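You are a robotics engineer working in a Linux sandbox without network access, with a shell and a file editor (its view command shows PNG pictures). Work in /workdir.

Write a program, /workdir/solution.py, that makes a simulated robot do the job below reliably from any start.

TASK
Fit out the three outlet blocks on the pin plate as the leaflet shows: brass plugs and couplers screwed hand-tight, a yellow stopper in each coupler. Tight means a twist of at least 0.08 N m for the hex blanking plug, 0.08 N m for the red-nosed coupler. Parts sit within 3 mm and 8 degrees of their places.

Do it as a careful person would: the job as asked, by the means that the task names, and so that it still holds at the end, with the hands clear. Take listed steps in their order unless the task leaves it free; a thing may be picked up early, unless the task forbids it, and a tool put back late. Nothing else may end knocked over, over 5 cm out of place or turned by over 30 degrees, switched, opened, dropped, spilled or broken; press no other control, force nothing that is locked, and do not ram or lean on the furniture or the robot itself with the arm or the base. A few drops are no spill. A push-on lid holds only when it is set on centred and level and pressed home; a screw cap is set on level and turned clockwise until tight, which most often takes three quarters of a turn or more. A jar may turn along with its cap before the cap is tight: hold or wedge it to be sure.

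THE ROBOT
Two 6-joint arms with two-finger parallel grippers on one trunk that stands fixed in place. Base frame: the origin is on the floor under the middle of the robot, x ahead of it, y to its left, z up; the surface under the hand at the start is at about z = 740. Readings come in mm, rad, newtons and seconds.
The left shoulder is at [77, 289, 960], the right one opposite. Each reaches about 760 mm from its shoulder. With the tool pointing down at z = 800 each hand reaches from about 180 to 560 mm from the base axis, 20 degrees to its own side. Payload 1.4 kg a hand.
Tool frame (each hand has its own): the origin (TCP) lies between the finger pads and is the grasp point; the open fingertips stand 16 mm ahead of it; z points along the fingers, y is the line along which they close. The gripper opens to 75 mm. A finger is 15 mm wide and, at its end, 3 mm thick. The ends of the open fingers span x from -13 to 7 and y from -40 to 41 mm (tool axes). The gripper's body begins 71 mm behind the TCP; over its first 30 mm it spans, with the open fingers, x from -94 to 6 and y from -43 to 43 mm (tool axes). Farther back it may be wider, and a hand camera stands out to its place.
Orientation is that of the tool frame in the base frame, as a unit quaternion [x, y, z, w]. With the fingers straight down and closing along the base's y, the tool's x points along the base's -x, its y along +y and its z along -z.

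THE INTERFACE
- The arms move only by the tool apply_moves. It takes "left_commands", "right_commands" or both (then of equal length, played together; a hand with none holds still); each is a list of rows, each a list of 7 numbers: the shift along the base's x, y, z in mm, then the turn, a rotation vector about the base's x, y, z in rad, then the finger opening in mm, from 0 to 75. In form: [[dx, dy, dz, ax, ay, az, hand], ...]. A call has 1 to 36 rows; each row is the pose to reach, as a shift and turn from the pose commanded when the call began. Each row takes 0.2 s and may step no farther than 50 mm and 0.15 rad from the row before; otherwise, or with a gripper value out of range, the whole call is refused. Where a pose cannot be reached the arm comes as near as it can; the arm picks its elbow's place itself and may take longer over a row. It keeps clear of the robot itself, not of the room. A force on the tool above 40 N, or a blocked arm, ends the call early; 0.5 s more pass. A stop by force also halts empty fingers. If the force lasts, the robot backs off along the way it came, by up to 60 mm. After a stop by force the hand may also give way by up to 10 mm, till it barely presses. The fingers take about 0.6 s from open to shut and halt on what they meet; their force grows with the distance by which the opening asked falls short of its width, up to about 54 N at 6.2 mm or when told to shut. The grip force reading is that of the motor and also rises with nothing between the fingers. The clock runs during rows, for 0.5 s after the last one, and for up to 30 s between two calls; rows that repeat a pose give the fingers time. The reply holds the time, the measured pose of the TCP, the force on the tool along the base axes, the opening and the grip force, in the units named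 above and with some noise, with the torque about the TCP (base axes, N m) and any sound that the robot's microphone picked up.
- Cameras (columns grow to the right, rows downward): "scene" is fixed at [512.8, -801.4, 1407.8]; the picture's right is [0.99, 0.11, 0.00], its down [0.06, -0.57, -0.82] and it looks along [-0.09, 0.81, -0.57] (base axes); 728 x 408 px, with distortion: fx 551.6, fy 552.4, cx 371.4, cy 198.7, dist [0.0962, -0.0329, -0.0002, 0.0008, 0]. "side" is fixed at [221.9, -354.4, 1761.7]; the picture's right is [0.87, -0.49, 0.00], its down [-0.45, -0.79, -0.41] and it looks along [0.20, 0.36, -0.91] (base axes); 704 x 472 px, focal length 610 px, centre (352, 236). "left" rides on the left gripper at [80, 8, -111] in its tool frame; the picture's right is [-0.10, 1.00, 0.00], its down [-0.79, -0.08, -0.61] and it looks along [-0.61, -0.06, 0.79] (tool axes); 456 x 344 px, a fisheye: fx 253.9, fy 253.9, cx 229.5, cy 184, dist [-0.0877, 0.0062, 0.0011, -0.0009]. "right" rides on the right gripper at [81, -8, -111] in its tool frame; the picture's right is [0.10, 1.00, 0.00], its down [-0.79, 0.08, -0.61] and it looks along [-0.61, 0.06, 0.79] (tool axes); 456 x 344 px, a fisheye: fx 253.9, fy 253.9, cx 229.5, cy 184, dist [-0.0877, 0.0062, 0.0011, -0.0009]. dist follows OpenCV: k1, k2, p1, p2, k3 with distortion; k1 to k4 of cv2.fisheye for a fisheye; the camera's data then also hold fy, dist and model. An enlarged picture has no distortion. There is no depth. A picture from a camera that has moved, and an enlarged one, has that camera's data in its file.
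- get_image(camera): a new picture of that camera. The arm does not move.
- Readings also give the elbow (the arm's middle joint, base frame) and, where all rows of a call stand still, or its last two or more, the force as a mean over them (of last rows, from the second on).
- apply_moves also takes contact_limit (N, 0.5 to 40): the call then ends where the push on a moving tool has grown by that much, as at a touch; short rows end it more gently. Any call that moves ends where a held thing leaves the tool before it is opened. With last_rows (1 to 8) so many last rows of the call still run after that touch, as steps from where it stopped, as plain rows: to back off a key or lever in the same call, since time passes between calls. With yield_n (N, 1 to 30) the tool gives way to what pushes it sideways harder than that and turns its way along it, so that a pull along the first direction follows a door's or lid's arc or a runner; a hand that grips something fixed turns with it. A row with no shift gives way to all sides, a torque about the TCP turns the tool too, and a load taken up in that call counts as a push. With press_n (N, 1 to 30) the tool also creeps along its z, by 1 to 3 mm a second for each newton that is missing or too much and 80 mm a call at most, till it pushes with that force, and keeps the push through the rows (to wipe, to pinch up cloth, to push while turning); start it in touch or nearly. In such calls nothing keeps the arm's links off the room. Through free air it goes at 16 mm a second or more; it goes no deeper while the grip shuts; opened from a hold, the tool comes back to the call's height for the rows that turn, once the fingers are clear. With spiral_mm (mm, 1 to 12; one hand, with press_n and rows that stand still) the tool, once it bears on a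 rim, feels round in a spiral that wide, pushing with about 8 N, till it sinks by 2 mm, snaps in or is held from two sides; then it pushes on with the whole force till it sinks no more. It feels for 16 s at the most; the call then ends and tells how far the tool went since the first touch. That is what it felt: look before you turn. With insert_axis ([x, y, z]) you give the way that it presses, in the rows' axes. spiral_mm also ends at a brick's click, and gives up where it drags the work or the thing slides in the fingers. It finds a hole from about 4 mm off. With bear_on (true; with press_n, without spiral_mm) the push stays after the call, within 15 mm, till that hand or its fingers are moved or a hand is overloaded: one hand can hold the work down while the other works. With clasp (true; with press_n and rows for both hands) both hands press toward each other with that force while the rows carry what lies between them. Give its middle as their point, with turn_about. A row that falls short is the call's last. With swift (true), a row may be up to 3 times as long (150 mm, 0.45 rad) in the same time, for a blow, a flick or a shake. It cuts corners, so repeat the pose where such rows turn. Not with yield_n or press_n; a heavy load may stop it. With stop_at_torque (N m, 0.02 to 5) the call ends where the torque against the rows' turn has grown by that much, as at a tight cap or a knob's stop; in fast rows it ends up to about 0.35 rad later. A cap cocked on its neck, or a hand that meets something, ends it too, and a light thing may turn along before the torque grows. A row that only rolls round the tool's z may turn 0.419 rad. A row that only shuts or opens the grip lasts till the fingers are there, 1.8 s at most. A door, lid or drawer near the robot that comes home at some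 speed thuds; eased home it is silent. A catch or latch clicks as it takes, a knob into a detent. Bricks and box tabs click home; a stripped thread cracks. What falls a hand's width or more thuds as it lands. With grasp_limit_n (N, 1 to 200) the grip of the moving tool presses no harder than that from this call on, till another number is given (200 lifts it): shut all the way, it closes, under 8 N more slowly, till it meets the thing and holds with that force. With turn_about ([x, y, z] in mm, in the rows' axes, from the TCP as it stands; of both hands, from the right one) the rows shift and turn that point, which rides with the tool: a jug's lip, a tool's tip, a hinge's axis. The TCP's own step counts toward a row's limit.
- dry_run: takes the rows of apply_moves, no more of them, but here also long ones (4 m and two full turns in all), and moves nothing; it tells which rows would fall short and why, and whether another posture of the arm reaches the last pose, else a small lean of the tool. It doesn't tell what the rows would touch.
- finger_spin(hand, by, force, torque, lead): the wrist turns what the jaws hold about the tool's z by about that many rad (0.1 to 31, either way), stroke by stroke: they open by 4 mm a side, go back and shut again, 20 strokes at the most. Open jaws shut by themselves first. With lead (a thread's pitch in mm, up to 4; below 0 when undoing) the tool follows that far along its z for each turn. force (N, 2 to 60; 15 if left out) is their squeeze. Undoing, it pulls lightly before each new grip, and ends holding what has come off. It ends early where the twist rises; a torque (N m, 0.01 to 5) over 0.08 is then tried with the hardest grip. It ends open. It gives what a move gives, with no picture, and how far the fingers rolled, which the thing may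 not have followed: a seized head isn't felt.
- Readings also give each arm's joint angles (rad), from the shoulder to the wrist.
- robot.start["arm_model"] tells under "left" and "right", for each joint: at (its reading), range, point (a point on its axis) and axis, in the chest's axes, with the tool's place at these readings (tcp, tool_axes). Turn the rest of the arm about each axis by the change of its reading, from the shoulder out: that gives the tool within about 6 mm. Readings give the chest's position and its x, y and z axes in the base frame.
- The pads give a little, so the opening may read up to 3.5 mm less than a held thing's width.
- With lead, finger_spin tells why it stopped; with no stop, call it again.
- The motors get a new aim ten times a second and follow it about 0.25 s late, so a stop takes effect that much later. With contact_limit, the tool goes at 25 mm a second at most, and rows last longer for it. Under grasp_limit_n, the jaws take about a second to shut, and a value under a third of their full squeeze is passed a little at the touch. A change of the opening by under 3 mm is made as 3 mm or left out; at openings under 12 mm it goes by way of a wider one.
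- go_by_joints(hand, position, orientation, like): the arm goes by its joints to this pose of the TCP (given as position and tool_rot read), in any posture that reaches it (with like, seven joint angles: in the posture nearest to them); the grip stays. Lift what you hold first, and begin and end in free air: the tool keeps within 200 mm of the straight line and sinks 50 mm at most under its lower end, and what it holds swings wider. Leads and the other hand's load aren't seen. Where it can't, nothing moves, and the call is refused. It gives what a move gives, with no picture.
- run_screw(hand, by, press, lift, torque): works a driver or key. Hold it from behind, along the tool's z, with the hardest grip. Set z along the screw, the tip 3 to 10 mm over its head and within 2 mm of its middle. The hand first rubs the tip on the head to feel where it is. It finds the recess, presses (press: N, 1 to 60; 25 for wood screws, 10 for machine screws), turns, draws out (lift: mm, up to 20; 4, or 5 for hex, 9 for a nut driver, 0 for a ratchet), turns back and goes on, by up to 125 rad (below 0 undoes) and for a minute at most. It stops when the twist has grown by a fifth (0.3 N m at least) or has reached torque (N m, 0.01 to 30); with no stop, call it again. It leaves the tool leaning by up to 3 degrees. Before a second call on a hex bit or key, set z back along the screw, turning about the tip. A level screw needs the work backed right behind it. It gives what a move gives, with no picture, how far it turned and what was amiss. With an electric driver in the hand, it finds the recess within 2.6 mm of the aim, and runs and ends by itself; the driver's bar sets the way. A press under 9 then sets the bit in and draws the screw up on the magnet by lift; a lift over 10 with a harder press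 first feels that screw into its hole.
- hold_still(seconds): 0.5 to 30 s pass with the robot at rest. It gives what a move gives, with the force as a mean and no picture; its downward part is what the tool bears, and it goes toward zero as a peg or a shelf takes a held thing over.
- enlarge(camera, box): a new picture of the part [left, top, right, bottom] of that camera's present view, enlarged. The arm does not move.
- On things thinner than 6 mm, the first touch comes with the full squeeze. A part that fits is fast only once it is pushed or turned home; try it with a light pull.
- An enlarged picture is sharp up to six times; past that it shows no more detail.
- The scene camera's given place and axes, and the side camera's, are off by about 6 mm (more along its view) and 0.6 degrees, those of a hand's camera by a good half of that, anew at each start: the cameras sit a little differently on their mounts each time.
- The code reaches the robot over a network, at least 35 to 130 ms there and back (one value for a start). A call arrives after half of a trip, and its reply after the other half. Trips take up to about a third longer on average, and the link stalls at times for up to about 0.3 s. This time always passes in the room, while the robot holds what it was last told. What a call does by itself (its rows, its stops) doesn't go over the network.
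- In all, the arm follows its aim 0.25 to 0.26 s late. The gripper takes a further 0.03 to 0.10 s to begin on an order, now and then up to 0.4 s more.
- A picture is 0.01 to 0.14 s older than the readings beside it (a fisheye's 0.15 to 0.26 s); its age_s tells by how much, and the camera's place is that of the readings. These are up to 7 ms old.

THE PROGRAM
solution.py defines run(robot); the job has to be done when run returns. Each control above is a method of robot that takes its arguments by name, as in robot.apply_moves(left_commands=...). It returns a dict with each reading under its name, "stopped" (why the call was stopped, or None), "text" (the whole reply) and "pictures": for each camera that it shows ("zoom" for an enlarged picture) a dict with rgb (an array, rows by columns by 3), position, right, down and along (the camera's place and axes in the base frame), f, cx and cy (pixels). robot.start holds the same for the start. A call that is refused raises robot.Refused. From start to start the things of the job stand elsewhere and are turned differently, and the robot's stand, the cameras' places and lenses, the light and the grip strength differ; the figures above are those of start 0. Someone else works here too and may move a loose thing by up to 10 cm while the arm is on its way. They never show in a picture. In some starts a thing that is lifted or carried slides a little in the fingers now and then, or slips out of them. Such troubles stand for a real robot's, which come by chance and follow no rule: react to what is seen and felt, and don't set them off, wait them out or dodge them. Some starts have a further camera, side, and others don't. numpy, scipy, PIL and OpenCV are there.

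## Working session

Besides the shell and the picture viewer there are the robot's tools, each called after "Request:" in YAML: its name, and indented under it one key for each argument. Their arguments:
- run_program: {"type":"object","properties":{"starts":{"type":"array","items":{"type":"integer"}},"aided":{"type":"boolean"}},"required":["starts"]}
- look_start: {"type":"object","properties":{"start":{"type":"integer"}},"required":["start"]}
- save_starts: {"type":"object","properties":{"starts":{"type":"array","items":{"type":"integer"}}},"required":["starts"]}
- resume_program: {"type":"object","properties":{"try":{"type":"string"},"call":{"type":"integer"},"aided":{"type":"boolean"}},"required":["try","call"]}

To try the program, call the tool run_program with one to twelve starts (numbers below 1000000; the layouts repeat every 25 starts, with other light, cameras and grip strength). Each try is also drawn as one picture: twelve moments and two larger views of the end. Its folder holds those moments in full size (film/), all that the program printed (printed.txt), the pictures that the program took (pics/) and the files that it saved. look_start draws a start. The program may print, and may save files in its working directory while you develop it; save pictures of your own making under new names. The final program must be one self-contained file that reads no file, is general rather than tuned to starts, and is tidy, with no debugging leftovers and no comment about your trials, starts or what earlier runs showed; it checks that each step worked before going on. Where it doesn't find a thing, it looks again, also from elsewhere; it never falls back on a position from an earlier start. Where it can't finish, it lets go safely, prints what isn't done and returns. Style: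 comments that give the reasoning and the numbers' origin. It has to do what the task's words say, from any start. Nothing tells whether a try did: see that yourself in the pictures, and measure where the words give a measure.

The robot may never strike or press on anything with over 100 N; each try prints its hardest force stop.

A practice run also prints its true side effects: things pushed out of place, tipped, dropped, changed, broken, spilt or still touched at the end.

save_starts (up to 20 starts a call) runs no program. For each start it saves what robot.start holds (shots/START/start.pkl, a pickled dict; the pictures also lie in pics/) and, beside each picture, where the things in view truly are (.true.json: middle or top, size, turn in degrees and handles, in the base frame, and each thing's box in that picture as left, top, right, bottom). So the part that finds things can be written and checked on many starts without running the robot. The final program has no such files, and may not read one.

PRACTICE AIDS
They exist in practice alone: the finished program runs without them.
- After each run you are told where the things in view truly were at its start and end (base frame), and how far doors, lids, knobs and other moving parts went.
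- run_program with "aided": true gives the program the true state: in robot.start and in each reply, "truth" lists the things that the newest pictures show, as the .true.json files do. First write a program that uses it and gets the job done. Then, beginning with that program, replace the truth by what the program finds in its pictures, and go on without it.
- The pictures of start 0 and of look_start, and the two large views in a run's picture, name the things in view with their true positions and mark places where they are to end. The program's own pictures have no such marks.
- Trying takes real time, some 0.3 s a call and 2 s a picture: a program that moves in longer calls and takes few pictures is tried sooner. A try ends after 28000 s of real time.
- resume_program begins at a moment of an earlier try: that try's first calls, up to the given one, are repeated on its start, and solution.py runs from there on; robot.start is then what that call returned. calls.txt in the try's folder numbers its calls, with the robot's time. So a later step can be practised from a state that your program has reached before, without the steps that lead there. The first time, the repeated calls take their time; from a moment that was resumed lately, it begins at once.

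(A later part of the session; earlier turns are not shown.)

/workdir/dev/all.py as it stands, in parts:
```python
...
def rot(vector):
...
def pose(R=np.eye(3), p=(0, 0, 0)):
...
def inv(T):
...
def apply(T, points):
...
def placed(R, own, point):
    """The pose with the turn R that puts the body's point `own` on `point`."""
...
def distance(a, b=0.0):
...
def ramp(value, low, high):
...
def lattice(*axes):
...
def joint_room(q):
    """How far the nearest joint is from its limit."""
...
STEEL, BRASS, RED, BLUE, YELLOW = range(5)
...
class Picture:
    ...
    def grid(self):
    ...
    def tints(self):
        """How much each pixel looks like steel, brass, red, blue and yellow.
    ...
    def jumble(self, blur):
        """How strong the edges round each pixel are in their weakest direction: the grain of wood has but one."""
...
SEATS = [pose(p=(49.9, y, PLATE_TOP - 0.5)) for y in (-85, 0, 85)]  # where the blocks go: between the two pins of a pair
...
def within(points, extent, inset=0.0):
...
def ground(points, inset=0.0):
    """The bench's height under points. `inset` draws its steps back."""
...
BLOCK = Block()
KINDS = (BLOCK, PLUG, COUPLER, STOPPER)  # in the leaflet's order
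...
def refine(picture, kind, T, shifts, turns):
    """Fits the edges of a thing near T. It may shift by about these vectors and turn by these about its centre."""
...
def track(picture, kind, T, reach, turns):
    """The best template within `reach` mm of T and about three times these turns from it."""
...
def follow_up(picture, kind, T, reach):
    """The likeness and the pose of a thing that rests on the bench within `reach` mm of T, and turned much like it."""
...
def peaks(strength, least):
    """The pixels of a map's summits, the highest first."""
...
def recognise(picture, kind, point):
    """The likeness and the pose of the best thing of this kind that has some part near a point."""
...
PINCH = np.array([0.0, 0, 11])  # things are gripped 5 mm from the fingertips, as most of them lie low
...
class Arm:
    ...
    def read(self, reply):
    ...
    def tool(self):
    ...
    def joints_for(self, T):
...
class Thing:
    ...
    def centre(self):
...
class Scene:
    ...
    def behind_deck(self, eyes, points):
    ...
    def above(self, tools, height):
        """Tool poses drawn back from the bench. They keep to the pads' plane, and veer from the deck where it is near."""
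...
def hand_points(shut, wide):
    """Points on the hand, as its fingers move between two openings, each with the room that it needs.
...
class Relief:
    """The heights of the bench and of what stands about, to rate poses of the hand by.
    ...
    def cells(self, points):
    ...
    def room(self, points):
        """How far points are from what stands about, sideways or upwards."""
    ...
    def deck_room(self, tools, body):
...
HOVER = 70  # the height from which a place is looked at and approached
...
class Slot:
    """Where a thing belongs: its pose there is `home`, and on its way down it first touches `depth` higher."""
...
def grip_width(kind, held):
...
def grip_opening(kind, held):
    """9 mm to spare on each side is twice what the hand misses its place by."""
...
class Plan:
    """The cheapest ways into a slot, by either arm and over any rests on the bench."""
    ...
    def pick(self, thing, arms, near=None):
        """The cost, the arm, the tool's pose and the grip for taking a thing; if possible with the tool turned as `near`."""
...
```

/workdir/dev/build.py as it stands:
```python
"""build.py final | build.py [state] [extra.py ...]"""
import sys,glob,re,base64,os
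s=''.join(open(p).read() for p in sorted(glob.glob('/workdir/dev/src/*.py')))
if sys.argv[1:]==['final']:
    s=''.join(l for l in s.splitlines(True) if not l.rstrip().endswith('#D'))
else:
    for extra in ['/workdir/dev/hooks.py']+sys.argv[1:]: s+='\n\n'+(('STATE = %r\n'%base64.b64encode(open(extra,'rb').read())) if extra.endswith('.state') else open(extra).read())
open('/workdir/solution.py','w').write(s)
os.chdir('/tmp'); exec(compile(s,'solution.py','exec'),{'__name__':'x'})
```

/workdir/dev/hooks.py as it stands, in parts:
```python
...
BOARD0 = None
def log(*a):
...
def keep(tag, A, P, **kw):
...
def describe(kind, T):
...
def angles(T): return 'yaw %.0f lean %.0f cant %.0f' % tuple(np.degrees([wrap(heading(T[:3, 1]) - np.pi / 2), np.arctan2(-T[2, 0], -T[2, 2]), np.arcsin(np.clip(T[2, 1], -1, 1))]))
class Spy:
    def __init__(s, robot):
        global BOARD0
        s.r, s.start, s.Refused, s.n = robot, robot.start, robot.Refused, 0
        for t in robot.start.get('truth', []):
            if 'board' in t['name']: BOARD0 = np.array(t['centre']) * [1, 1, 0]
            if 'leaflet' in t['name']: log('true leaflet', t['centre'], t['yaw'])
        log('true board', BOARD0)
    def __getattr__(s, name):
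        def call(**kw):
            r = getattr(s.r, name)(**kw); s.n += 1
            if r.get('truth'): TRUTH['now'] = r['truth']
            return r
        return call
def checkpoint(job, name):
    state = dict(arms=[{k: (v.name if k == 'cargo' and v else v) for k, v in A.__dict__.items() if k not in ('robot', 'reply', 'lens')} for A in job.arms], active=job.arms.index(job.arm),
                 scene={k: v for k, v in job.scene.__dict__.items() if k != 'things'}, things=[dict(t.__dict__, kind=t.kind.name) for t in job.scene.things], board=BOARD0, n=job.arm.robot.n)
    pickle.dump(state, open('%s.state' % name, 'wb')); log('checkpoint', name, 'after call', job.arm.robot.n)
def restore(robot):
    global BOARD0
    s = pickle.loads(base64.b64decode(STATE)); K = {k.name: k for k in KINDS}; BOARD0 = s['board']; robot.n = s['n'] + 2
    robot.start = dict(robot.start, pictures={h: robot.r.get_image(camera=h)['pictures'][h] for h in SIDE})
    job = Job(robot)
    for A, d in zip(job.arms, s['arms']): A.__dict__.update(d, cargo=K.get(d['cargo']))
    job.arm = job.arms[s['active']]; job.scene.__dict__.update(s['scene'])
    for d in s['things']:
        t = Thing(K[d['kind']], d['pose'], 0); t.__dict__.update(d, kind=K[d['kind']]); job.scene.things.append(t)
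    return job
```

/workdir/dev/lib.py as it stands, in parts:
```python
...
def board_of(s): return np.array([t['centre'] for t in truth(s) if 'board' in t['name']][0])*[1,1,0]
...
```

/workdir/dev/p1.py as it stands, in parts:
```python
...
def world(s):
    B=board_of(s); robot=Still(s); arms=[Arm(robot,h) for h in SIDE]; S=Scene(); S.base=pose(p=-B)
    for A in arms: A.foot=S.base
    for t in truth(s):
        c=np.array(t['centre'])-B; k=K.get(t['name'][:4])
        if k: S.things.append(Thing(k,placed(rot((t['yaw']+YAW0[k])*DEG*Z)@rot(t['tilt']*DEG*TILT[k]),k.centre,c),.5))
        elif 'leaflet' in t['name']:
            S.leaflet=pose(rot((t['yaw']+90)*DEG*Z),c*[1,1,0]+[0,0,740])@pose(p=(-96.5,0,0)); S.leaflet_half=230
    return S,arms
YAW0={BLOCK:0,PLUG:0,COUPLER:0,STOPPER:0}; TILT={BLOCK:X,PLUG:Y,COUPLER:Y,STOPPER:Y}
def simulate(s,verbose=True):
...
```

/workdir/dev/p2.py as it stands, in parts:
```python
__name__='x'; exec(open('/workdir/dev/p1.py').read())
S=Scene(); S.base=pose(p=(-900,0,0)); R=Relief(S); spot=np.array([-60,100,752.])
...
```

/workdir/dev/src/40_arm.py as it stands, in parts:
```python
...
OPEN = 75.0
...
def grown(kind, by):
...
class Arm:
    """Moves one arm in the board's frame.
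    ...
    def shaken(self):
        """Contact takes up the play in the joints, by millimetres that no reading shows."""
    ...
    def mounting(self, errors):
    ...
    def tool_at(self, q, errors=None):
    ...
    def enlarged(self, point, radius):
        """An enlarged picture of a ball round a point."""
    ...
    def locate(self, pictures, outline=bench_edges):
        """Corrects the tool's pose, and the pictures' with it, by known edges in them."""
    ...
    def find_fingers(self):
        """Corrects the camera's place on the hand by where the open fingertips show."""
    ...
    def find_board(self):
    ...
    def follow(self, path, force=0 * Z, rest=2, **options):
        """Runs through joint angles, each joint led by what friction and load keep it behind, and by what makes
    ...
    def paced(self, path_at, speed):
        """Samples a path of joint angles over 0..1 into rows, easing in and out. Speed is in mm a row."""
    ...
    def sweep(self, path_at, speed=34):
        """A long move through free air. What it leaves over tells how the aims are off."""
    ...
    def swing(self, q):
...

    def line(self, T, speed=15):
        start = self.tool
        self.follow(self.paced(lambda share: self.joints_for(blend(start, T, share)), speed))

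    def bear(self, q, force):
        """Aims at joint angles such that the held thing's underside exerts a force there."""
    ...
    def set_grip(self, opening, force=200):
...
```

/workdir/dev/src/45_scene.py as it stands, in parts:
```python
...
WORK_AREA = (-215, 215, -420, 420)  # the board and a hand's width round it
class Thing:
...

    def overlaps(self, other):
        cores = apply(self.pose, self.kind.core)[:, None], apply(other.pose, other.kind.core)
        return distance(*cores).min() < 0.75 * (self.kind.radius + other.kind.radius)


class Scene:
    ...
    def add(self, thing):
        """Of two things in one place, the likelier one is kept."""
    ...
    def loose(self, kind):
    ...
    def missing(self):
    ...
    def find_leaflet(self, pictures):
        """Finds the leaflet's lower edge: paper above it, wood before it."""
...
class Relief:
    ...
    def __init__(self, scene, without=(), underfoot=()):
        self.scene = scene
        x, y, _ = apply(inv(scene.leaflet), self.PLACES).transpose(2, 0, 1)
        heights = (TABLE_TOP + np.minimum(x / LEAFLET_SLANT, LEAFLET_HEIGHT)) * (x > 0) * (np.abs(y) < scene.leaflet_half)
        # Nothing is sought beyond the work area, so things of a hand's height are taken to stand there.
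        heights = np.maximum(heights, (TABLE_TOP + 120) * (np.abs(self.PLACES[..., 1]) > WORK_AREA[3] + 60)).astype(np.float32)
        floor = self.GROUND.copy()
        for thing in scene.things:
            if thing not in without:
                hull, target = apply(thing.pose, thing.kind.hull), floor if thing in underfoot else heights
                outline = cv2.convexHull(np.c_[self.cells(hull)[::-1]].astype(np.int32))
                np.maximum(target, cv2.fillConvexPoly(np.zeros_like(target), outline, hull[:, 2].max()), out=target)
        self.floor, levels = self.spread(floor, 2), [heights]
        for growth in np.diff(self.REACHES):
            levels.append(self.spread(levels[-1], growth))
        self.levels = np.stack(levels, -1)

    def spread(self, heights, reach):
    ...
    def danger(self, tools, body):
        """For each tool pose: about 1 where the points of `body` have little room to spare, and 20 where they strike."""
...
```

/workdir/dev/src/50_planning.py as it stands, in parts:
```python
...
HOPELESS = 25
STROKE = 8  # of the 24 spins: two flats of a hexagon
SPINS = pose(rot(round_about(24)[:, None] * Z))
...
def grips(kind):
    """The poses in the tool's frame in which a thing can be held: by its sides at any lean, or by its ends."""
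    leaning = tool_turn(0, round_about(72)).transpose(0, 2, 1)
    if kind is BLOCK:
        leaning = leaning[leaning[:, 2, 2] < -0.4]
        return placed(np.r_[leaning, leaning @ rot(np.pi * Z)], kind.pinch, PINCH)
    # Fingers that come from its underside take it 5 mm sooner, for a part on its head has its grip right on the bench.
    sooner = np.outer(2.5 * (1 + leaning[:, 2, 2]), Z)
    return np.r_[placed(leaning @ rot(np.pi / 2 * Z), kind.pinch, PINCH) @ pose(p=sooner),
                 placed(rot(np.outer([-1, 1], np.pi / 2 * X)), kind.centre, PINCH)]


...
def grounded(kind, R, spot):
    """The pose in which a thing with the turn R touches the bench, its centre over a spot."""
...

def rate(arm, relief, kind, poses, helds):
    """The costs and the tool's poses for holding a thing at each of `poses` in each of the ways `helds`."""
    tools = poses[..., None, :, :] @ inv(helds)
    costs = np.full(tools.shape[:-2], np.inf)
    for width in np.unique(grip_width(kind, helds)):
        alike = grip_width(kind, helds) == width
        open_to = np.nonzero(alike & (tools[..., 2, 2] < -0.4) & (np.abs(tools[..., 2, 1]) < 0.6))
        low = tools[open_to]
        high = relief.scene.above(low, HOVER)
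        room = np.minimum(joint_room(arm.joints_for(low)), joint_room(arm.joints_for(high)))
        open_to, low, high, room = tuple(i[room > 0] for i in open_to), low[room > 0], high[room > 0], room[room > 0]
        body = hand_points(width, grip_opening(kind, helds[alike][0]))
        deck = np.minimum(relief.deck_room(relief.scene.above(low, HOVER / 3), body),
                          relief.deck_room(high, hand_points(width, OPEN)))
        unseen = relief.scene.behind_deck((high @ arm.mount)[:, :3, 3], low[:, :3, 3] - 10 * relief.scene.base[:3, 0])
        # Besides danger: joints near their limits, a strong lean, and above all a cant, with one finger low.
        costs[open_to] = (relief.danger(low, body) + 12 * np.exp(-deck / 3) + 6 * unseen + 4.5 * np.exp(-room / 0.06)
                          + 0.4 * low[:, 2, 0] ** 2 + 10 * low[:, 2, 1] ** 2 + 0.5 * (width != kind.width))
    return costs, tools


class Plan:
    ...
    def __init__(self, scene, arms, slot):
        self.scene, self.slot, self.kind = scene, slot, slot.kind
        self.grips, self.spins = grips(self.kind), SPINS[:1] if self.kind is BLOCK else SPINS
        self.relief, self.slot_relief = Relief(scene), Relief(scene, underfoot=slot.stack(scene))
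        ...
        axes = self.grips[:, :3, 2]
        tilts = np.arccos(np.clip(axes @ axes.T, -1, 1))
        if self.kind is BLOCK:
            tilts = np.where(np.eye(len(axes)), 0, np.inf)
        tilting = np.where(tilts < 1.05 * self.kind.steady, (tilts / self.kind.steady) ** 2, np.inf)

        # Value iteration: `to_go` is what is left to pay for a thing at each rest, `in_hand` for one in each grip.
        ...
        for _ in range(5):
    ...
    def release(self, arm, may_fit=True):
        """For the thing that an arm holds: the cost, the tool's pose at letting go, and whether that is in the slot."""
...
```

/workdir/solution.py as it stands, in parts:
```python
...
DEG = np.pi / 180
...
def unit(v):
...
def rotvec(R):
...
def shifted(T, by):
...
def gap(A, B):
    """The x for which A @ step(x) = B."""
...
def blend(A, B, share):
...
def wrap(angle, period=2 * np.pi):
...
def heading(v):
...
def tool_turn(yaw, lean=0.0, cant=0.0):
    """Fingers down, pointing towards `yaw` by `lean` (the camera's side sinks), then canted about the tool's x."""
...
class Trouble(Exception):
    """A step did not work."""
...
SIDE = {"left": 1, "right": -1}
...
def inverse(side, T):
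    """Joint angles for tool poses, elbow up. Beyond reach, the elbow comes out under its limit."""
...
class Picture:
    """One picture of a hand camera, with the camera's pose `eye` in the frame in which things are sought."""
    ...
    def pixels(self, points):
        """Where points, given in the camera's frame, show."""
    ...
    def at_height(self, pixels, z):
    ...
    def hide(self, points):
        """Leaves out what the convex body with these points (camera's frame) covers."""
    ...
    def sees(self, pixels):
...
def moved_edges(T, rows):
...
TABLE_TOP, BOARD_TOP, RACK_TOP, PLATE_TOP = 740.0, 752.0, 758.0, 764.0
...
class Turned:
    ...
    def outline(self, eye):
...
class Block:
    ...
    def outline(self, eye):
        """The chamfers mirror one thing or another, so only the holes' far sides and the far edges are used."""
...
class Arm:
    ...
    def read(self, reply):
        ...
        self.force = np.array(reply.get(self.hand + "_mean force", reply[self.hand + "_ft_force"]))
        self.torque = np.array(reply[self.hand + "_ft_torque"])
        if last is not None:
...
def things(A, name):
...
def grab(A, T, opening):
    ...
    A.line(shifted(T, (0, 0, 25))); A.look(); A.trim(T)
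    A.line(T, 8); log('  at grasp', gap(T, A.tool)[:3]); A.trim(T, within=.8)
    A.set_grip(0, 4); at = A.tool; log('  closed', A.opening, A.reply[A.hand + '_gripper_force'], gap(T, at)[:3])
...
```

```bash
cd /workdir && cat > dev/p3.py <<'EOF'
__name__='x'; exec(open('/workdir/dev/p1.py').read())
def breakdown(A,relief,kind,tool,held):
    w=grip_width(kind,held); body=hand_points(w,grip_opening(kind,held)); low=tool[None]; high=relief.scene.above(low,HOVER)
    P=apply(low,body[:,:3])[0]; fl=P[:,2]-relief.floor[relief.cells(P)]-body[:,3]; rm=relief.room(P)-body[:,3]
    return 'w%d %s floor %.1f@%s room %.1f@%s deck %.1f/%.1f/%.1f joint %.2f/%.2f q %s unseen %d'%(w,angles(tool),fl.min(),body[fl.argmin(),:3].round(),rm.min(),body[rm.argmin(),:3].round(),relief.deck_room(low,body)[0],relief.deck_room(relief.scene.above(low,23),body)[0],relief.deck_room(high,hand_points(w,75))[0],joint_room(A.joints_for(low))[0],joint_room(A.joints_for(high))[0],A.joints_for(tool).round(1),relief.scene.behind_deck((high@A.mount)[:,:3,3],low[:,:3,3]-10*X)[0])
for s,x,y in eval(sys.argv[1]):
    S,arms=world(s); th=min(S.things,key=lambda t:distance(t.centre[:2],[x,y]))
    S.things=[t for t in S.things if t is th or KINDS.index(t.kind)>KINDS.index(th.kind) or th.kind is BLOCK]
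    plan=Plan(S,arms,Slot(th.kind,SEATS[0])); c,A,tool,held=plan.pick(th,arms)
    print(s,board_of(s)[:2],describe(th.kind,th.pose),'leaflet',apply(inv(S.leaflet),th.centre)[:2].round(),'cost %.1f'%c,A.hand); print('    ',breakdown(A,Relief(S,without=[th]),th.kind,tool,held))
EOF
python3 dev/p3.py "[(4,163,-127),(4,162,-323),(10,185,-98),(13,177,-153),(15,175,-39),(18,160,-286),(18,185,-69),(19,-163,-296),(24,-165,-238),(3,178,-203),(9,182,-70),(6,137,-39),(16,-155,167),(7,192,-181)]"
```

```text
4 [445. -65.] coupler at [ 163. -127.  757.] tilt 110 dir 107  leaflet [ -37. -127.] cost 283.9 right
     w19 yaw 112 lean -1 cant -14 floor -7.8@[-6. 22. 16.] room 15.5@[  6. -23.   8.] deck 318.8/313.8/301.8 joint 0.38/0.37 q [ 0.3  1.1  1.1  0.7  1.6 -1.7] unseen 0
4 [445. -65.] coupler at [ 162. -323.  758.] tilt 111 dir 110  leaflet [ -38. -323.] cost 17.1 right
     w19 yaw 110 lean -11 cant -0 floor -2.9@[-6. 22. 16.] room 14.9@[  6. -24.   0.] deck 349.0/349.0/335.3 joint 0.11/0.11 q [-0.   1.2  0.8  1.   1.7 -1.9] unseen 0
10 [445. 135.] coupler at [185. -98. 749.] tilt 89 dir 170  leaflet [-43. -58.] cost 3.8 left
     w19 yaw -10 lean 44 cant 0 floor 1.2@[  6. -22.  16.] room 25.0@[ -44.    0. -130.] deck 266.4/266.4/266.4 joint 0.70/0.65 q [0.5 1.1 1.2 0.1 1.8 0.2] unseen 0
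13 [395.  85.] coupler at [ 177. -153.  749.] tilt 89 dir -123  leaflet [ -23. -153.] cost 21.8 right
     w19 yaw 57 lean 24 cant 0 floor -3.2@[ 6. 23.  8.] room 4.2@[ -6. -22.  16.] deck 294.0/294.0/294.0 joint 0.47/0.34 q [ 0.4  1.1  1.   0.7  1.3 -0.6] unseen 0
15 [395.  35.] coupler at [175. -39. 750.] tilt 91 dir 140  leaflet [-25. -39.] cost 16.1 left
     w19 yaw -40 lean 26 cant 0 floor -2.8@[  6. -23.   8.] room 11.5@[-13.  23.   8.] deck 259.4/259.4/259.4 joint 0.32/0.16 q [ 0.5  1.2  0.8  0.7  1.5 -0.2] unseen 0
18 [445.  85.] coupler at [ 160. -286.  758.] tilt 113 dir 79  leaflet [ -40. -286.] cost 25.0 right
     w19 yaw -101 lean -22 cant 0 floor -3.5@[ -6. -22.  16.] room 14.9@[-21.  24.   0.] deck 363.2/363.2/348.9 joint 0.26/0.13 q [-0.   1.3  0.7  1.   1.2  1.8] unseen 0
18 [445.  85.] coupler at [185. -69. 750.] tilt 91 dir -56  leaflet [-15. -69.] cost 35.6 left
     w19 yaw -56 lean 34 cant 15 floor -3.2@[  6. -22.  16.] room -0.4@[ 6. 22. 16.] deck 313.2/308.4/298.6 joint 0.22/0.25 q [ 0.5  1.3  0.7  0.5  1.5 -0.6] unseen 0
19 [345.  35.] coupler at [-163. -296.  757.] tilt 107 dir -53  leaflet [-367. -285.] cost 81.2 right
     w19 yaw -53 lean -37 cant -0 floor -5.3@[-6. 22. 16.] room 5.0@[ -44.    0. -166.] deck 1.9/4.6/-1.1 joint 0.67/0.51 q [-0.4  0.7  2.4  0.7  1.2  0.5] unseen 0
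24 [345. -15.] coupler at [-165. -238.  749.] tilt 89 dir 1  leaflet [-382. -269.] cost 54.5 right
     w19 yaw 1 lean -19 cant -0 floor -4.9@[-13. -23.   8.] room 0.7@[-51. -34. -33.] deck 22.7/24.1/59.3 joint 0.62/0.58 q [0.2 0.5 2.4 0.6 1.5 0.2] unseen 0
3 [395. -65.] coupler at [ 178. -203.  749.] tilt 89 dir -128  leaflet [ -22. -203.] cost 15.5 right
     w19 yaw 52 lean 14 cant 0 floor -2.0@[ 6. 23.  8.] room 3.3@[-95. -41. -54.] deck 295.2/295.2/295.2 joint 0.53/0.40 q [ 0.   1.1  1.   0.9  1.4 -0.8] unseen 0
9 [445.  35.] coupler at [182. -70. 750.] tilt 90 dir 38  leaflet [-18. -70.] cost 19.1 right
     w19 yaw 38 lean 45 cant -0 floor 2.0@[ 6. 22. 16.] room 0.0@[ -6. -22.  16.] deck 303.9/303.9/303.9 joint 0.62/0.57 q [ 0.4  1.2  1.1  0.1  1.4 -0.2] unseen 0
6 [445.  85.] coupler at [137. -39. 762.] tilt 91 dir -155  leaflet [-63. -39.] cost 5.5 right
     w19 yaw 25 lean 41 cant 0 floor 1.9@[  6. -22.  16.] room 19.5@[ 102.   22. -123.] deck 240.2/240.2/240.2 joint 0.64/0.57 q [0.6 1.1 1.1 0.2 1.7 0.1] unseen 0
16 [345. -15.] block at [-155.  167.  764.] tilt 19 dir 104  leaflet [-386.  188.] cost 1552.1 left
     w51 yaw -76 lean -30 cant -19 floor -9.1@[-6. 38. 16.] room 25.0@[ -44.    0. -130.] deck -12.6/-6.4/8.0 joint 0.49/0.21 q [ 0.9  0.8  1.9  1.   1.5 -0.5] unseen 0
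7 [395. -15.] plug at [ 192. -181.  751.] tilt 180 dir -72  leaflet [  -8. -181.] cost 17.7 right
     w19 yaw 3 lean 30 cant 0 floor 1.2@[  6. -22.  16.] room 2.0@[ -6. -22.  16.] deck 256.7/256.7/256.7 joint 0.92/0.85 q [0.2 0.9 1.4 0.3 1.6 0.1] unseen 0
```

```bash
cd /workdir && python3 - <<'EOF'
def sub(path, a, b):
    s=open(path).read(); assert s.count(a)==1,(path,a,s.count(a)); open(path,'w').write(s.replace(a,b))
sub('dev/src/50_planning.py','''    sooner = np.outer(2.5 * (1 + leaning[:, 2, 2]), Z)
    return np.r_[placed(leaning @ rot(np.pi / 2 * Z), kind.pinch, PINCH) @ pose(p=sooner),
                 placed(rot(np.outer([-1, 1], np.pi / 2 * X)), kind.centre, PINCH)]
''','''    sideways = placed(leaning @ rot(np.pi / 2 * Z), kind.pinch, PINCH) @ pose(p=np.outer(2.5 * (1 + leaning[:, 2, 2]), Z))
    # A long part that lies by a step of the bench may leave room for the fingers only lower down.
    lower = [sideways[np.abs(leaning[:, 2, 2]) < 0.8][::2] @ pose(p=by * Z) for by in np.arange(11, kind.pinch[2] - 10, 11)]
    return np.concatenate([sideways, *lower, placed(rot(np.outer([-1, 1], np.pi / 2 * X)), kind.centre, PINCH)])
''')
sub('dev/src/50_planning.py','''        tilts = np.arccos(np.clip(axes @ axes.T, -1, 1))
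        if self.kind is BLOCK:
            tilts = np.where(np.eye(len(axes)), 0, np.inf)
        tilting = np.where(tilts < 1.05 * self.kind.steady, (tilts / self.kind.steady) ** 2, np.inf)
''','''        tilts = np.arccos(np.clip(axes @ axes.T, -1, 1))
        pinches = apply(inv(self.grips), PINCH[None])[:, 0]
        alike = (distance(pinches[:, None], pinches) < 2) & (self.grips[:, None, 1, 1] * self.grips[:, 1, 1] > -0.5)
        tilting = np.where(alike & (tilts < 1.05 * self.kind.steady), (tilts / self.kind.steady) ** 2, np.inf)
''')
sub('dev/src/45_scene.py','''        self.floor, levels = self.spread(floor, 2), [heights]
''','''        self.floor = np.max([self.spread(floor, reach) - 2 * reach for reach in (0, 2, 4)], 0)  # steps get a steep skirt
        levels = [heights]
''')
sub('dev/p1.py','''    return S,arms
''','''    if S.leaflet_half>1e4: S.leaflet=pose(p=(228,-30,740)); S.leaflet_half=230
    return S,arms
''')
EOF
python3 dev/p3.py "[(4,163,-127),(4,162,-323),(10,185,-98),(13,177,-153),(15,175,-39),(18,160,-286),(18,185,-69),(19,-163,-296),(24,-165,-238),(3,178,-203),(9,182,-70),(6,137,-39),(16,-155,167),(7,192,-181)]"
```

```text
4 [445. -65.] coupler at [ 163. -127.  757.] tilt 110 dir 107  leaflet [-65. -97.] cost 7.5 right
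     w19 yaw 112 lean 19 cant -14 floor 2.2@[-6. 22. 16.] room 25.0@[ -44.    0. -130.] deck 347.0/342.0/318.7 joint 0.20/0.19 q [ 0.1  1.2  0.8  1.   1.2 -1.9] unseen 0
4 [445. -65.] coupler at [ 162. -323.  758.] tilt 111 dir 110  leaflet [ -66. -293.] cost 6.1 right
     w19 yaw -70 lean 36 cant 0 floor 14.9@[  6. -22.  16.] room 25.0@[ -44.    0. -130.] deck 359.9/359.9/356.8 joint 0.40/0.25 q [-0.1  1.2  0.9  0.8  2.1  1.1] unseen 0
10 [445. 135.] coupler at [185. -98. 749.] tilt 89 dir 170  leaflet [-43. -58.] cost 3.8 left
     w19 yaw -10 lean 44 cant 0 floor 1.2@[  6. -22.  16.] room 25.0@[ -44.    0. -130.] deck 266.4/266.4/266.4 joint 0.70/0.65 q [0.5 1.1 1.2 0.1 1.8 0.2] unseen 0
13 [395.  85.] coupler at [ 177. -153.  749.] tilt 89 dir -123  leaflet [ -51. -123.] cost 3.9 right
     w19 yaw 57 lean 44 cant 0 floor 1.0@[  6. -22.  16.] room 22.9@[-21. -24.   0.] deck 281.7/281.7/281.7 joint 0.98/0.93 q [ 0.3  1.   1.5  0.1  1.1 -0.5] unseen 0
15 [395.  35.] coupler at [175. -39. 750.] tilt 91 dir 140  leaflet [-53.  -9.] cost 6.7 left
     w19 yaw -40 lean 36 cant 0 floor 2.5@[  6. -22.  16.] room 17.1@[-13.  23.   8.] deck 267.6/267.6/267.6 joint 0.56/0.48 q [ 0.5  1.1  1.   0.3  1.5 -0.1] unseen 0
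18 [445.  85.] coupler at [ 160. -286.  758.] tilt 113 dir 79  leaflet [ -68. -256.] cost 9.2 right
     w19 yaw -95 lean -1 cant 14 floor 1.5@[ -6. -22.  16.] room 25.0@[ -44.    0. -130.] deck 325.8/320.5/309.6 joint 0.31/0.31 q [0.1 1.  1.2 0.7 1.6 1.7] unseen 0
18 [445.  85.] coupler at [185. -69. 750.] tilt 91 dir -56  leaflet [-43. -39.] cost 8.8 left
     w19 yaw -56 lean 39 cant -0 floor 2.4@[  6. -22.  16.] room 22.9@[-21.  24.   0.] deck 337.8/337.8/337.8 joint 0.30/0.19 q [ 0.4  1.3  0.8  0.5  1.2 -0.5] unseen 0
19 [345.  35.] coupler at [-163. -296.  757.] tilt 107 dir -53  leaflet [-367. -285.] cost 54.1 right
     w19 yaw -43 lean -19 cant -29 floor -4.1@[-13.  23.   8.] room -1.2@[-52.  38. -44.] deck -0.2/1.9/25.0 joint 0.70/0.34 q [0.1 0.6 2.3 0.8 1.6 1. ] unseen 0
24 [345. -15.] coupler at [-165. -238.  749.] tilt 89 dir 1  leaflet [-382. -269.] cost 10.3 right
     w19 yaw 1 lean -19 cant -0 floor -0.5@[-21. -24.   0.] room 5.0@[-66. -38. -44.] deck 14.3/15.2/48.4 joint 0.58/0.60 q [0.2 0.4 2.5 0.5 1.5 0.2] unseen 0
3 [395. -65.] coupler at [ 178. -203.  749.] tilt 89 dir -128  leaflet [ -50. -173.] cost 3.7 right
     w19 yaw 52 lean 44 cant 0 floor 1.0@[  6. -22.  16.] room 22.9@[-21. -24.   0.] deck 272.7/272.7/272.7 joint 0.91/0.91 q [-0.1  0.9  1.6  0.2  0.9 -0.8] unseen 0
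9 [445.  35.] coupler at [182. -70. 750.] tilt 90 dir 38  leaflet [-46. -40.] cost 7.0 right
     w19 yaw 38 lean 40 cant -0 floor 2.1@[  6. -22.  16.] room 22.9@[-21. -24.   0.] deck 306.7/306.7/306.7 joint 0.54/0.47 q [ 0.4  1.2  1.   0.3  1.4 -0.2] unseen 0
6 [445.  85.] coupler at [137. -39. 762.] tilt 91 dir -155  leaflet [-91.  -9.] cost 5.4 right
     w19 yaw 25 lean 46 cant 0 floor 2.0@[  6. -22.  16.] room 18.0@[ 102.   22. -123.] deck 233.8/233.8/233.8 joint 0.71/0.66 q [0.6 1.1 1.2 0.1 1.7 0.1] unseen 0
16 [345. -15.] block at [-155.  167.  764.] tilt 19 dir 104  leaflet [-386.  188.] cost 1552.1 left
     w51 yaw -76 lean -30 cant -19 floor -9.1@[-6. 38. 16.] room 25.0@[ -44.    0. -130.] deck -12.6/-6.4/8.0 joint 0.49/0.21 q [ 0.9  0.8  1.9  1.   1.5 -0.5] unseen 0
7 [395. -15.] plug at [ 192. -181.  751.] tilt 180 dir -72  leaflet [ -36. -151.] cost 8.0 right
     w19 yaw -102 lean -25 cant -0 floor 1.7@[ -6. -22.  16.] room 11.5@[-4. 23.  8.] deck 341.2/341.2/327.1 joint 0.27/0.27 q [-0.   1.2  1.   0.8  1.1  1.8] unseen 0
```

```bash
cd /workdir && python3 - <<'EOF'
def sub(path, a, b):
    s=open(path).read(); assert s.count(a)==1,(path,a,s.count(a)); open(path,'w').write(s.replace(a,b))
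sub('dev/src/40_arm.py','''    def line(self, T, speed=15):
        start = self.tool
        self.follow(self.paced(lambda share: self.joints_for(blend(start, T, share)), speed))
''','''    def line(self, *poses, speed=15):
        """Goes straight from pose to pose."""
        poses = (self.tool, *poses)

        def path_at(share):
            leg = min(int(share * (len(poses) - 1)), len(poses) - 2)
            return self.joints_for(blend(poses[leg], poses[leg + 1], share * (len(poses) - 1) - leg))
        self.follow(self.paced(path_at, speed))
''')
EOF
cat > dev/src/60_job.py <<'EOF'


# ---------------------------------------------------------------- the job

class Job:
    def __init__(self, robot):
        self.arms = [Arm(robot, hand) for hand in SIDE]
        self.arm = self.arms[0]  # the one at work; the other is parked
        self.scene = Scene()
        self.slots = [Slot(kind, seat) for kind in KINDS for seat in SEATS[::-1]]
        self.lost_at = None  # where a thing was last, when it has gone

    # ---- getting about

    @staticmethod
    def parked(arm):
        return inverse(arm.side, pose(tool_turn(0), (250, 450 * arm.side, 1000)))

    def get_bearings(self):
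        """Each arm finds its fingers and the board from high up, where there is nothing to run into."""
        for arm, other in (self.arms, self.arms[::-1]):
            other.swing(self.parked(other))
            self.arm, fingers = arm, False
            for x, y, yaw in ((330, 150, 0), (330, 220, -0.5), (370, 60, 0), (300, 40, -0.6), (400, 200, 0.4), (330, -30, 0.3)):
                arm.swing(inverse(arm.side, pose(tool_turn(yaw * arm.side), (x, y * arm.side, 960))))
                fingers = fingers or arm.find_fingers()
                if fingers and arm.find_board():
                    break
            else:
                raise Trouble("the board was not found")
        self.place_base()

    def place_base(self):
        self.scene.base = blend(*(arm.mounting(arm.errors) for arm in self.arms), 0.5)

    def travel(self, arm, q):
        """Takes an arm to joint angles, on the safest of some arches over the bench."""
        if arm is not self.arm:
            self.travel(self.arm, self.parked(self.arm))
            self.arm = arm
        start, relief = arm.q, Relief(self.scene)
        if arm.cargo:
            hull = apply(arm.held, arm.cargo.hull[::3])
            body = np.r_[hand_points(arm.opening, arm.opening), np.c_[hull, np.full(len(hull), 4)]]
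        else:
            arm.grip, body = OPEN, hand_points(arm.opening, OPEN)
        body[:, 3] += 8  # fast moves cut corners

        def arch(detour, share):
            share = np.asarray(share, float)[..., None]
            along = ramp(share, 0.1, 0.9) if detour.any() else share
            return shifted(arm.tool_at(start + along * (q - start)), ramp(0.5 - np.abs(share - 0.5), 0, 0.2) * detour)

        def cost(detour):
            tools = arch(detour, np.linspace(0, 1, 31)[1:-1])
            room = joint_room(arm.joints_for(tools)).min() - min(joint_room(start), joint_room(q), 0.03)
            return np.sqrt((relief.danger(tools, body) ** 2).mean()) + 100 * (room < -0.01) + distance(detour) / 1000

        detour = min(lattice([0, -40, -90, 40], [0], [0, 30, 70, 120]), key=cost)
        log('    travel', arm.hand, detour, cost(detour))  #D
        arm.sweep(lambda share: arm.joints_for(arch(detour, share)), 25 if arm.cargo else 34)

    def approach(self, arm, tool):
        self.travel(arm, arm.joints_for(self.scene.above(tool, HOVER)))

    def withdraw(self, tool):
        self.arm.line(*(self.scene.above(tool, height) for height in (12, HOVER / 2, HOVER)), speed=10)

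    # ---- looking

    def masked(self, picture):
        picture.clear &= ~self.scene.behind_deck(picture.eye[:3, 3], picture.at_height(picture.grid(), TABLE_TOP))
        return self.arm.masked(picture)

    def zoom(self, point, radius):
        return self.masked(self.arm.enlarged(point, radius))

    def look(self):
        """A wide picture, by which the arm also corrects its pose. Gives the picture and whether that worked."""
        picture = self.masked(self.arm.picture())
        located = self.arm.locate([picture])
        self.place_base()
        return picture, located

    def scan(self, picture, tried):
        """Takes a closer look at whatever stands out in a wide picture, unless it is known or its place was `tried`."""
        eye, points = picture.eye[:3, 3], picture.at_height(picture.grid(), BOARD_TOP + 10)
        usable = (cv2.erode(picture.clear, None, iterations=6) > 0) & within(points, WORK_AREA) & (distance(points, eye) < 380)
        blue = cv2.GaussianBlur(picture.tints()[BLUE] * picture.clear, (0, 0), 3)
        # In such pictures a block's inlet gives 0.3 or more of blue, and the faintest part, a plug on wood, 0.1 of jumble.
        for kinds, strength, least, radius in ((KINDS[:1], blue, 0.15, 115), (KINDS[1:], picture.jumble(4), 0.08, 60)):
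            for u, v in peaks(strength, least):
                point = points[v, u]
                if (not usable[v, u] or any(distance(point, place) < 10 for place in tried)
                        or any(thing.covers(eye, point) for thing in self.scene.things)):
                    continue
                zoom = self.zoom(point, radius)
                keep('scan', self.arm, zoom, at=point)  #D
                for kind in kinds:
                    likeness, T = recognise(zoom, kind, point)
                    if likeness > 0.12: log('    scan', likeness, describe(kind, T))  #D
                    if likeness > kind.sure and within(apply(T, kind.centre), WORK_AREA):
                        self.scene.add(Thing(kind, T, likeness))
                tried += [point] * (BLOCK not in kinds)

    def vantages(self, cells):
        """Safe poses from which to look over the bench: their arms, joint angles, cameras' places and the cells they show."""
        x, y, yaw, lean = lattice(np.arange(-150, 151, 75), np.arange(-320, 321, 80), np.arange(-90, 91, 30) * DEG,
                                  np.arange(-0.5, 0.6, 0.25)).T
        relief, views = Relief(self.scene), []
        for arm in self.arms:
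            # The camera's view is free of the fingers at 15 degrees to the tool's z; 270 mm away, a part is 20 pixels wide.
            tools = placed(tool_turn(yaw, lean), arm.mount[:3, 3] + 270 * rot(-15 * DEG * Y)[:, 2], np.c_[x, y, BOARD_TOP + 0 * x])
            q, eyes, lens = arm.joints_for(tools), tools @ arm.mount, arm.masked(Picture(arm.lens, np.eye(4)))
            good = (joint_room(q) > 0.15) & (relief.danger(tools, hand_points(OPEN, OPEN) + [0, 0, 0, 20]) < 0.1)
            q, eyes, lens.clear = q[good], eyes[good], cv2.erode(lens.clear, None, iterations=20)
            sights = cells - eyes[:, None, :3, 3]
            shown = (lens.sees(lens.pixels(sights @ eyes[:, :3, :3])) & (distance(sights) < 350) & (unit(sights)[..., 2] < -0.65)
                     & ~self.scene.behind_deck(eyes[:, None, :3, 3], cells - 15 * self.scene.base[:3, 0]))
            views += zip([arm] * len(q), q, eyes[:, :3, 3], shown)
        return [np.array(column) for column in zip(*views)]

    def search(self, kinds, near=None, looks=24):
        """Looks over the bench, first round `near`, till no thing of these kinds is missing. Gives the pictures."""
        cells = lattice(np.arange(-190, 191, 38), np.arange(-380, 381, 38), [BOARD_TOP])
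        arms, joints, eyes, shown = self.vantages(cells)
        sights = unit(cells - eyes[:, None])
        worth = shown * (1.0 if near is None else 0.02 + ramp(distance(cells[:, :2], near[:2]), 150, 90))
        pictures, tried = [], []
        for look in range(looks):
            if not set(kinds) & set(self.scene.missing()):
                break
            effort = np.where(arms == self.arm, np.abs(joints - self.arm.q).max(1), 4)
            i = (worth.sum(1) / (3 + effort)).argmax()
            log('  view', arms[i].hand, eyes[i], 'gain', worth[i].sum())  #D
            self.travel(arms[i], joints[i])
            picture, located = self.look()
            if located:
                self.scan(picture, tried)
                pictures.append(picture)
            # What was seen is worth little more, and nothing from the same side. Every so often all is tried anew.
            same_side = ramp(distance(sights, sights[i]), 0.6, 0.1)
            worth *= 1 - shown[i] * (0.85 * located + (1 - 0.85 * located) * same_side)
            tried *= look % 8 < 7
        log('  search over, missing', [kind.name for kind in self.scene.missing()], 'base', self.scene.base[:3, 3], np.degrees(rotvec(self.scene.base[:3, :3])))  #D
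        return pictures

    def find_again(self, thing, afresh):
        """Looks closely at a thing under the hand. `afresh` allows that it has been moved or lies otherwise."""
        wide, _ = self.look()
        zoom = self.zoom(thing.centre, thing.kind.size + (30 if afresh else 12))
        results = [follow_up(zoom, thing.kind, thing.pose, 14 if afresh else 7)]
        if afresh:
            results.append(recognise(zoom, thing.kind, thing.centre))
        likeness, T = max(results, key=lambda result: result[0])
        keep('again', self.arm, zoom, kind=thing.kind.name, was=thing.pose, found=T, likeness=likeness)  #D
        log('    again', [round(result[0], 2) for result in results], describe(thing.kind, T), 'moved', apply(T, thing.kind.centre) - thing.centre)  #D
        if likeness < thing.kind.sure:
            self.scene.things.remove(thing)
            self.lost_at = thing.centre
            self.scan(wide, [])
            raise Trouble(f"a {thing.kind.name} is no longer where it was")
        thing.pose, thing.likeness = T, likeness

    def gauge(self, zoom=None):
        """Measures how the held thing sits in the fingers: afresh, or as a slight correction in the given picture."""
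        arm, kind = self.arm, self.arm.cargo
        self.check_hold()
        picture = zoom or self.zoom(apply(arm.tool @ arm.held, kind.centre), kind.size + 12)
        eye, picture.eye, T, play = picture.eye, arm.mount, arm.held, 0.5
        if zoom is None:
            T, play = track(picture, kind, T, 8, [0.05 * Y]), 2
        T = refine(picture, kind, T, play * np.diag([1, 0.4, 1]), play * np.diag([0.01, 0.02, 0.01]))
        log('    gauge', likeness(picture, kind, T), 'shift', apply(T, kind.centre) - apply(arm.held, kind.centre), 'turn', np.degrees(rotvec(T[:3, :3] @ arm.held[:3, :3].T)), 'pinch', apply(inv(T), PINCH), 'w', arm.opening, describe(kind, arm.tool @ T))  #D
        arm.held, picture.eye = T, eye
        keep('gauge', arm, picture)  #D

    def check_hold(self):
        """The pads give by up to 3.5 mm, and a hexagon is 3 mm wider over its corners."""
        arm = self.arm
        if abs(arm.opening - grip_width(arm.cargo, arm.held)) > 4.5:
            raise Trouble(f"the fingers have no proper hold of the {arm.cargo.name}")

    # ---- taking and leaving

    def pick(self, plan):
        kind, above = plan.kind, self.scene.above
        (cost, arm, tool, held), thing = min(((plan.pick(thing, self.arms), thing) for thing in self.scene.loose(kind)),
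                                             key=lambda option: option[0][0] - 3 * option[1].likeness)
        for _ in range(3):
            log('  pick', arm.hand, 'cost', cost, describe(kind, thing.pose), angles(tool), 'pinch', apply(inv(held), PINCH), 'axis', held[:3, 2])  #D
            if not np.isfinite(cost):
                raise Trouble(f"a {kind.name} is out of reach")
            self.approach(arm, tool)
            self.find_again(thing, afresh=True)
            cost, arm, tool, held = plan.pick(thing, self.arms, near=tool)
            change = gap(arm.tool, above(tool, HOVER))
            if arm is self.arm and distance(change[:3]) < 25 and distance(change[3:]) < 0.35:
                break
        else:
            raise Trouble(f"a {kind.name} looks different from every side")
        log('  take', 'cost', cost, angles(tool), 'pinch', apply(inv(held), PINCH), 'axis', held[:3, 2])  #D
        if cost > HOPELESS:
            raise Trouble(f"there is no room to grip a {kind.name}")
        arm.grip = grip_opening(kind, held)
        arm.line(above(tool, HOVER - 10), above(tool, 25))
        before = thing.pose
        self.find_again(thing, afresh=False)
        tool = shifted(tool, apply(thing.pose, apply(inv(before) @ tool, PINCH) * (1 if kind is BLOCK else Z))
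                       - apply(before, apply(inv(before) @ tool, PINCH) * (1 if kind is BLOCK else Z)))
        arm.line(above(tool, 12), tool, speed=6)
        off = apply(inv(arm.tool) @ tool, PINCH) - PINCH
        log('    at grasp', off)  #D
        final_look(self, thing, tool)  #D
        arm.set_grip(0, kind.squeeze)
        arm.cargo, arm.held = kind, shifted(held, off * [1, 0, 1])
        self.scene.things.remove(thing)
        self.check_hold()
        self.withdraw(tool)
        self.gauge()

    def let_go(self):
        """Opens the fingers and takes the hand away."""
        arm = self.arm
        kind, arm.cargo = arm.cargo, None
        arm.set_grip(min(grip_opening(kind, arm.held), arm.opening + 16))
        self.withdraw(arm.tool)
        arm.set_grip(OPEN)

    def put_down(self, tool):
        arm, kind = self.arm, self.arm.cargo
        centre = apply(tool @ arm.held, kind.centre)
        self.approach(arm, tool)
        self.look()
        self.gauge()
        rest = grounded(kind, (tool @ arm.held)[:3, :3], np.r_[centre[:2], ground(centre)])
        tool = rest @ inv(arm.held)
        log('  put', describe(kind, rest), angles(tool))  #D
        arm.line(self.scene.above(tool, 14))
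        self.look()
        arm.line(tool, speed=4)
        arm.bear(arm.joints_for(tool), -2.5 * Z)
        log('    down', (arm.tool - tool)[:3, 3], np.degrees(gap(tool, arm.tool)[3:]))  #D
        arm.bear(arm.q, 0 * Z)
        thing = Thing(kind, levelled(kind, arm.tool @ arm.held), 1)
        self.scene.things.append(thing)
        self.let_go()
        self.find_again(thing, afresh=True)

    # ---- fitting

    def register(self, slot):
        """Measures the held thing and its slot in one picture, so that the camera's errors cancel. Gives how far the
        thing's underside is from the slot's mouth."""
        arm, stack = self.arm, slot.stack(self.scene)
        arm.shaken()
        zoom = self.zoom((apply(slot.seat, BLOCK.HEIGHT * Z) + 2 * slot.mouth) / 3, 55 if stack else 85)
        self.gauge(zoom)
        for thing in self.scene.things:
            if thing not in stack:
                zoom.hide(apply(inv(zoom.eye) @ thing.pose, grown(thing.kind, 1)))

        def stack_edges(eye):
            rows = np.concatenate([moved_edges(thing.pose, thing.kind.outline(apply(inv(thing.pose), eye))) for thing in stack])
            return rows[rows[:, 2] > slot.seat[2, 3] + BLOCK.HEIGHT - 2]  # lower down, a coupler is inside its block
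        if stack:
            arm.locate([zoom], stack_edges)
        else:
            arm.locate([self.masked(arm.picture()), zoom])
        log('    register', (arm.tool @ arm.held)[:3, 3] - slot.mouth, 'tilt', np.degrees((arm.tool @ arm.held)[:2, 2]), 'yaw', np.degrees(heading((arm.tool @ arm.held)[:3, 0])))  #D
        return (arm.tool @ arm.held)[:3, 3] - slot.mouth

    def seek(self, slot, home):
        """Brings the held thing into the slot's mouth.

        The joints stick and have play, so the hand cannot be set to within the millimetre that this needs. Instead
        the thing is stood on the rim and pushed, harder and harder, towards the middle, till it drops in.
        """
        arm = self.arm
        entry = 2 if slot.threaded else slot.depth / 2  # a thread drops by its chamfer's depth

        def joints(depth):
            return arm.joints_for(shifted(home, (slot.depth - depth) * Z) @ inv(arm.held))

        arm.line(arm.tool_at(joints(1)), speed=4)
        arm.bear(joints(1), -3.5 * Z)
        for _ in range(6):
            off = self.register(slot)
            if off[2] < -entry and distance(off[:2]) < 2.5:
                return
            way = unit(-off * [1, 1, 0])
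            for push in (1, 1.5, 2, 2.6, 3.2, 4.2):
                arm.bear(joints(2), push * way - 3.5 * Z)
                off = (arm.tool @ arm.held)[:3, 3] - slot.mouth
                log('      slide', push, off)  #D
                if off[2] < -entry or off @ way > 1.5:
                    break
            arm.bear(arm.q, -3.5 * Z)
        raise Trouble(f"{slot} did not go in")

    def screw(self, slot, home):
        """Turns the held part down, stroke by stroke, till it has twice in a row withstood the hand at full depth."""
        arm, kind, stroke = self.arm, self.arm.cargo, STROKE * 2 * np.pi / len(SPINS)
        pitch = 1.33 / (2 * np.pi)
        height, angle, withstood = slot.depth - 3, 0, 0

        def path(start, end, pace):
            angles = np.linspace(start, end, int(abs(end - start) / pace) + 2)[1:]
            return list(arm.joints_for(shifted(home @ pose(rot(-angles[:, None] * Z)), height * Z) @ inv(arm.held)))

        for count in range(20):
            # The last strokes are slow, for the stop acts a quarter of a second late.
            free = arm.follow(path(angle, stroke, 0.13 if height > 1.5 else 0.08), -3 * Z, rest=1, stop_at_torque=0.2)
            self.check_hold()
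            reached = stroke if free else wrap(-heading((inv(home) @ arm.tool @ arm.held)[:3, 0]) - stroke / 2) + stroke / 2
            height = max(height - pitch * (reached - angle), 0)
            log('    stroke', count, free, np.degrees([angle, reached]), 'height', height, (arm.tool @ arm.held - home)[:3, 3], 'w', arm.opening, 'T', arm.reply[arm.hand + '_ft_torque'] * np.array(10), 'lag', np.degrees(arm.aim - arm.q - arm.bias))  #D
            withstood = 0 if free else 1 + withstood * (reached - angle < 0.6)
            if withstood == 2:
                return
            angle = reached
            if angle > stroke - 0.7:
                # A new grip, a whole number of the hexagon's flats back.
                arm.follow(path(angle, angle, 1), rest=0)
                arm.set_grip(grip_opening(kind, arm.held))
                arm.follow(path(angle, angle := angle - np.pi / 3 * int(angle / (np.pi / 3) + 0.1), 0.14))
                arm.set_grip(0, kind.squeeze)
        raise Trouble(f"{slot} did not get tight")

    def fit(self, slot, tool):
        arm, kind = self.arm, self.arm.cargo
        home = tool @ arm.held
        log('  fit', slot, arm.hand, angles(tool))  #D
        self.approach(arm, tool)
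        self.look()
        self.gauge()
        arm.line(shifted(home, (slot.depth + 12) * Z) @ inv(arm.held), speed=10)
        self.look()
        self.register(slot)
        self.seek(slot, home)
        if slot.threaded:
            self.screw(slot, home)
        else:
            arm.bear(arm.joints_for(home @ inv(arm.held)), -7 * Z)
        off = self.register(slot) + slot.depth * Z
        log('  home?', off)  #D
        arm.bear(arm.q, 0 * Z)
        slot.thing = Thing(kind, home, 1)
        slot.thing.fitted = True
        self.scene.add(slot.thing)
        self.let_go()
        self.look()
        zoom = self.zoom(slot.thing.centre, 60)
        keep('fitted', arm, zoom, kind=kind.name, found=home)  #D
        log('  fitted', likeness(zoom, kind, home), describe(kind, home))  #D

    def recover(self):
        """Gets the hand clear after a step that failed."""
        arm = self.arm
        arm.shaken()
        if arm.cargo and abs(arm.opening - grip_width(arm.cargo, arm.held)) > 4.5:
            self.lost_at = apply(arm.tool @ arm.held, arm.cargo.centre)
            kind, arm.cargo = arm.cargo, None
            arm.set_grip(grip_opening(kind, arm.held))
        if arm.tool[2, 3] < BOARD_TOP + 110:
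            self.withdraw(arm.tool)

    def fill(self, slot):
        failures = 0
        for _ in range(14):
            try:
                if not self.arm.cargo and (self.lost_at is not None or not self.scene.loose(slot.kind)):
                    near, self.lost_at = self.lost_at, None
                    self.search([slot.kind], near)
                    if not self.scene.loose(slot.kind):
                        break
                plan = Plan(self.scene, self.arms, slot)
                if not self.arm.cargo:
                    self.pick(plan)
                cost, tool, fits = plan.release(self.arm, may_fit=failures % 3 < 2)
                log('  release cost', cost, fits)  #D
                if fits:
                    return self.fit(slot, tool)
                self.put_down(tool)
            except Trouble as trouble:
                log('TROUBLE', trouble)  #D
                failures += 1
                self.recover()
        raise Trouble(f"{slot} could not be fitted")

    def work(self):
        self.get_bearings()
        self.scene.find_leaflet(self.search(KINDS))
        for thing in self.scene.things: log('  have', thing.likeness, describe(thing.kind, thing.pose))  #D
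        self.carry_on()

    def carry_on(self):
        for i, slot in enumerate(self.slots):
            if slot.thing is None:
                checkpoint(self, 'slot%d' % i)  #D
                log('SLOT', i, slot)  #D
                self.fill(slot)


def run(robot):
    robot = Spy(robot)  #D
    job = Job(robot)
    try:
        job.work()
    except Trouble as trouble:
        print("Stopped:", trouble)
    for slot in job.slots:
        if slot.thing is None:
            print("Not done:", slot)
    job.travel(job.arm, job.parked(job.arm))
    log('END')  #D
EOF
python3 - <<'EOF'
def sub(path, a, b):
    s=open(path).read(); assert s.count(a)==1,(path,a,s.count(a)); open(path,'w').write(s.replace(a,b))
sub('/workdir/dev/src/45_scene.py','''    def overlaps(self, other):''','''    def covers(self, eye, point):
        """Whether the line of sight to a point runs through it, or close by."""
        return distance(np.cross(apply(self.pose, self.kind.core) - eye, unit(point - eye))).min() < 1.3 * self.kind.radius + 5

    def overlaps(self, other):''')
sub('/workdir/dev/src/50_planning.py','''def rate(arm''','''def levelled(kind, T):
    """The pose into which a thing drops when it is let go at T, on level ground."""
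    centre, axis = apply(T, kind.centre), T[:3, 2]
    to = np.sign(axis[2]) * Z if abs(axis[2]) > 0.8 else unit(axis * [1, 1, 0])
    return grounded(kind, rot(np.cross(axis, to)) @ T[:3, :3], np.r_[centre[:2], ground(centre)])


def rate(arm''')
sub('/workdir/dev/hooks.py','''class Spy:''','''def final_look(job, thing, tool):
    A = job.arm; job.look(); z = job.zoom(thing.centre, thing.kind.size + 12); s, T = follow_up(z, thing.kind, thing.pose, 7)
    keep('final', A, z, kind=thing.kind.name, was=thing.pose, found=T, likeness=s)
    c = apply(inv(A.tool) @ T, thing.kind.centre) - apply(inv(tool), thing.centre)
    log('    final look', s, 'thing off in tool', c, describe(thing.kind, T))
class Spy:''')
sub('/workdir/dev/hooks.py','''board=BOARD0, n=job.arm.robot.n)''','''board=BOARD0, n=job.arm.robot.n,
                 slots=[s.thing and job.scene.things.index(s.thing) for s in job.slots])''')
sub('/workdir/dev/hooks.py','''    return job
''','''    for slot, i in zip(job.slots, s['slots']): slot.thing = None if i is None else job.scene.things[i]
    return job
''')
EOF
cat > dev/s1.py <<'EOF'
Job.carry_on = lambda self: checkpoint(self, 'slot0')
EOF
python3 dev/build.py dev/s1.py && wc solution.py
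```

```text
 1814 11994 95494 solution.py
```

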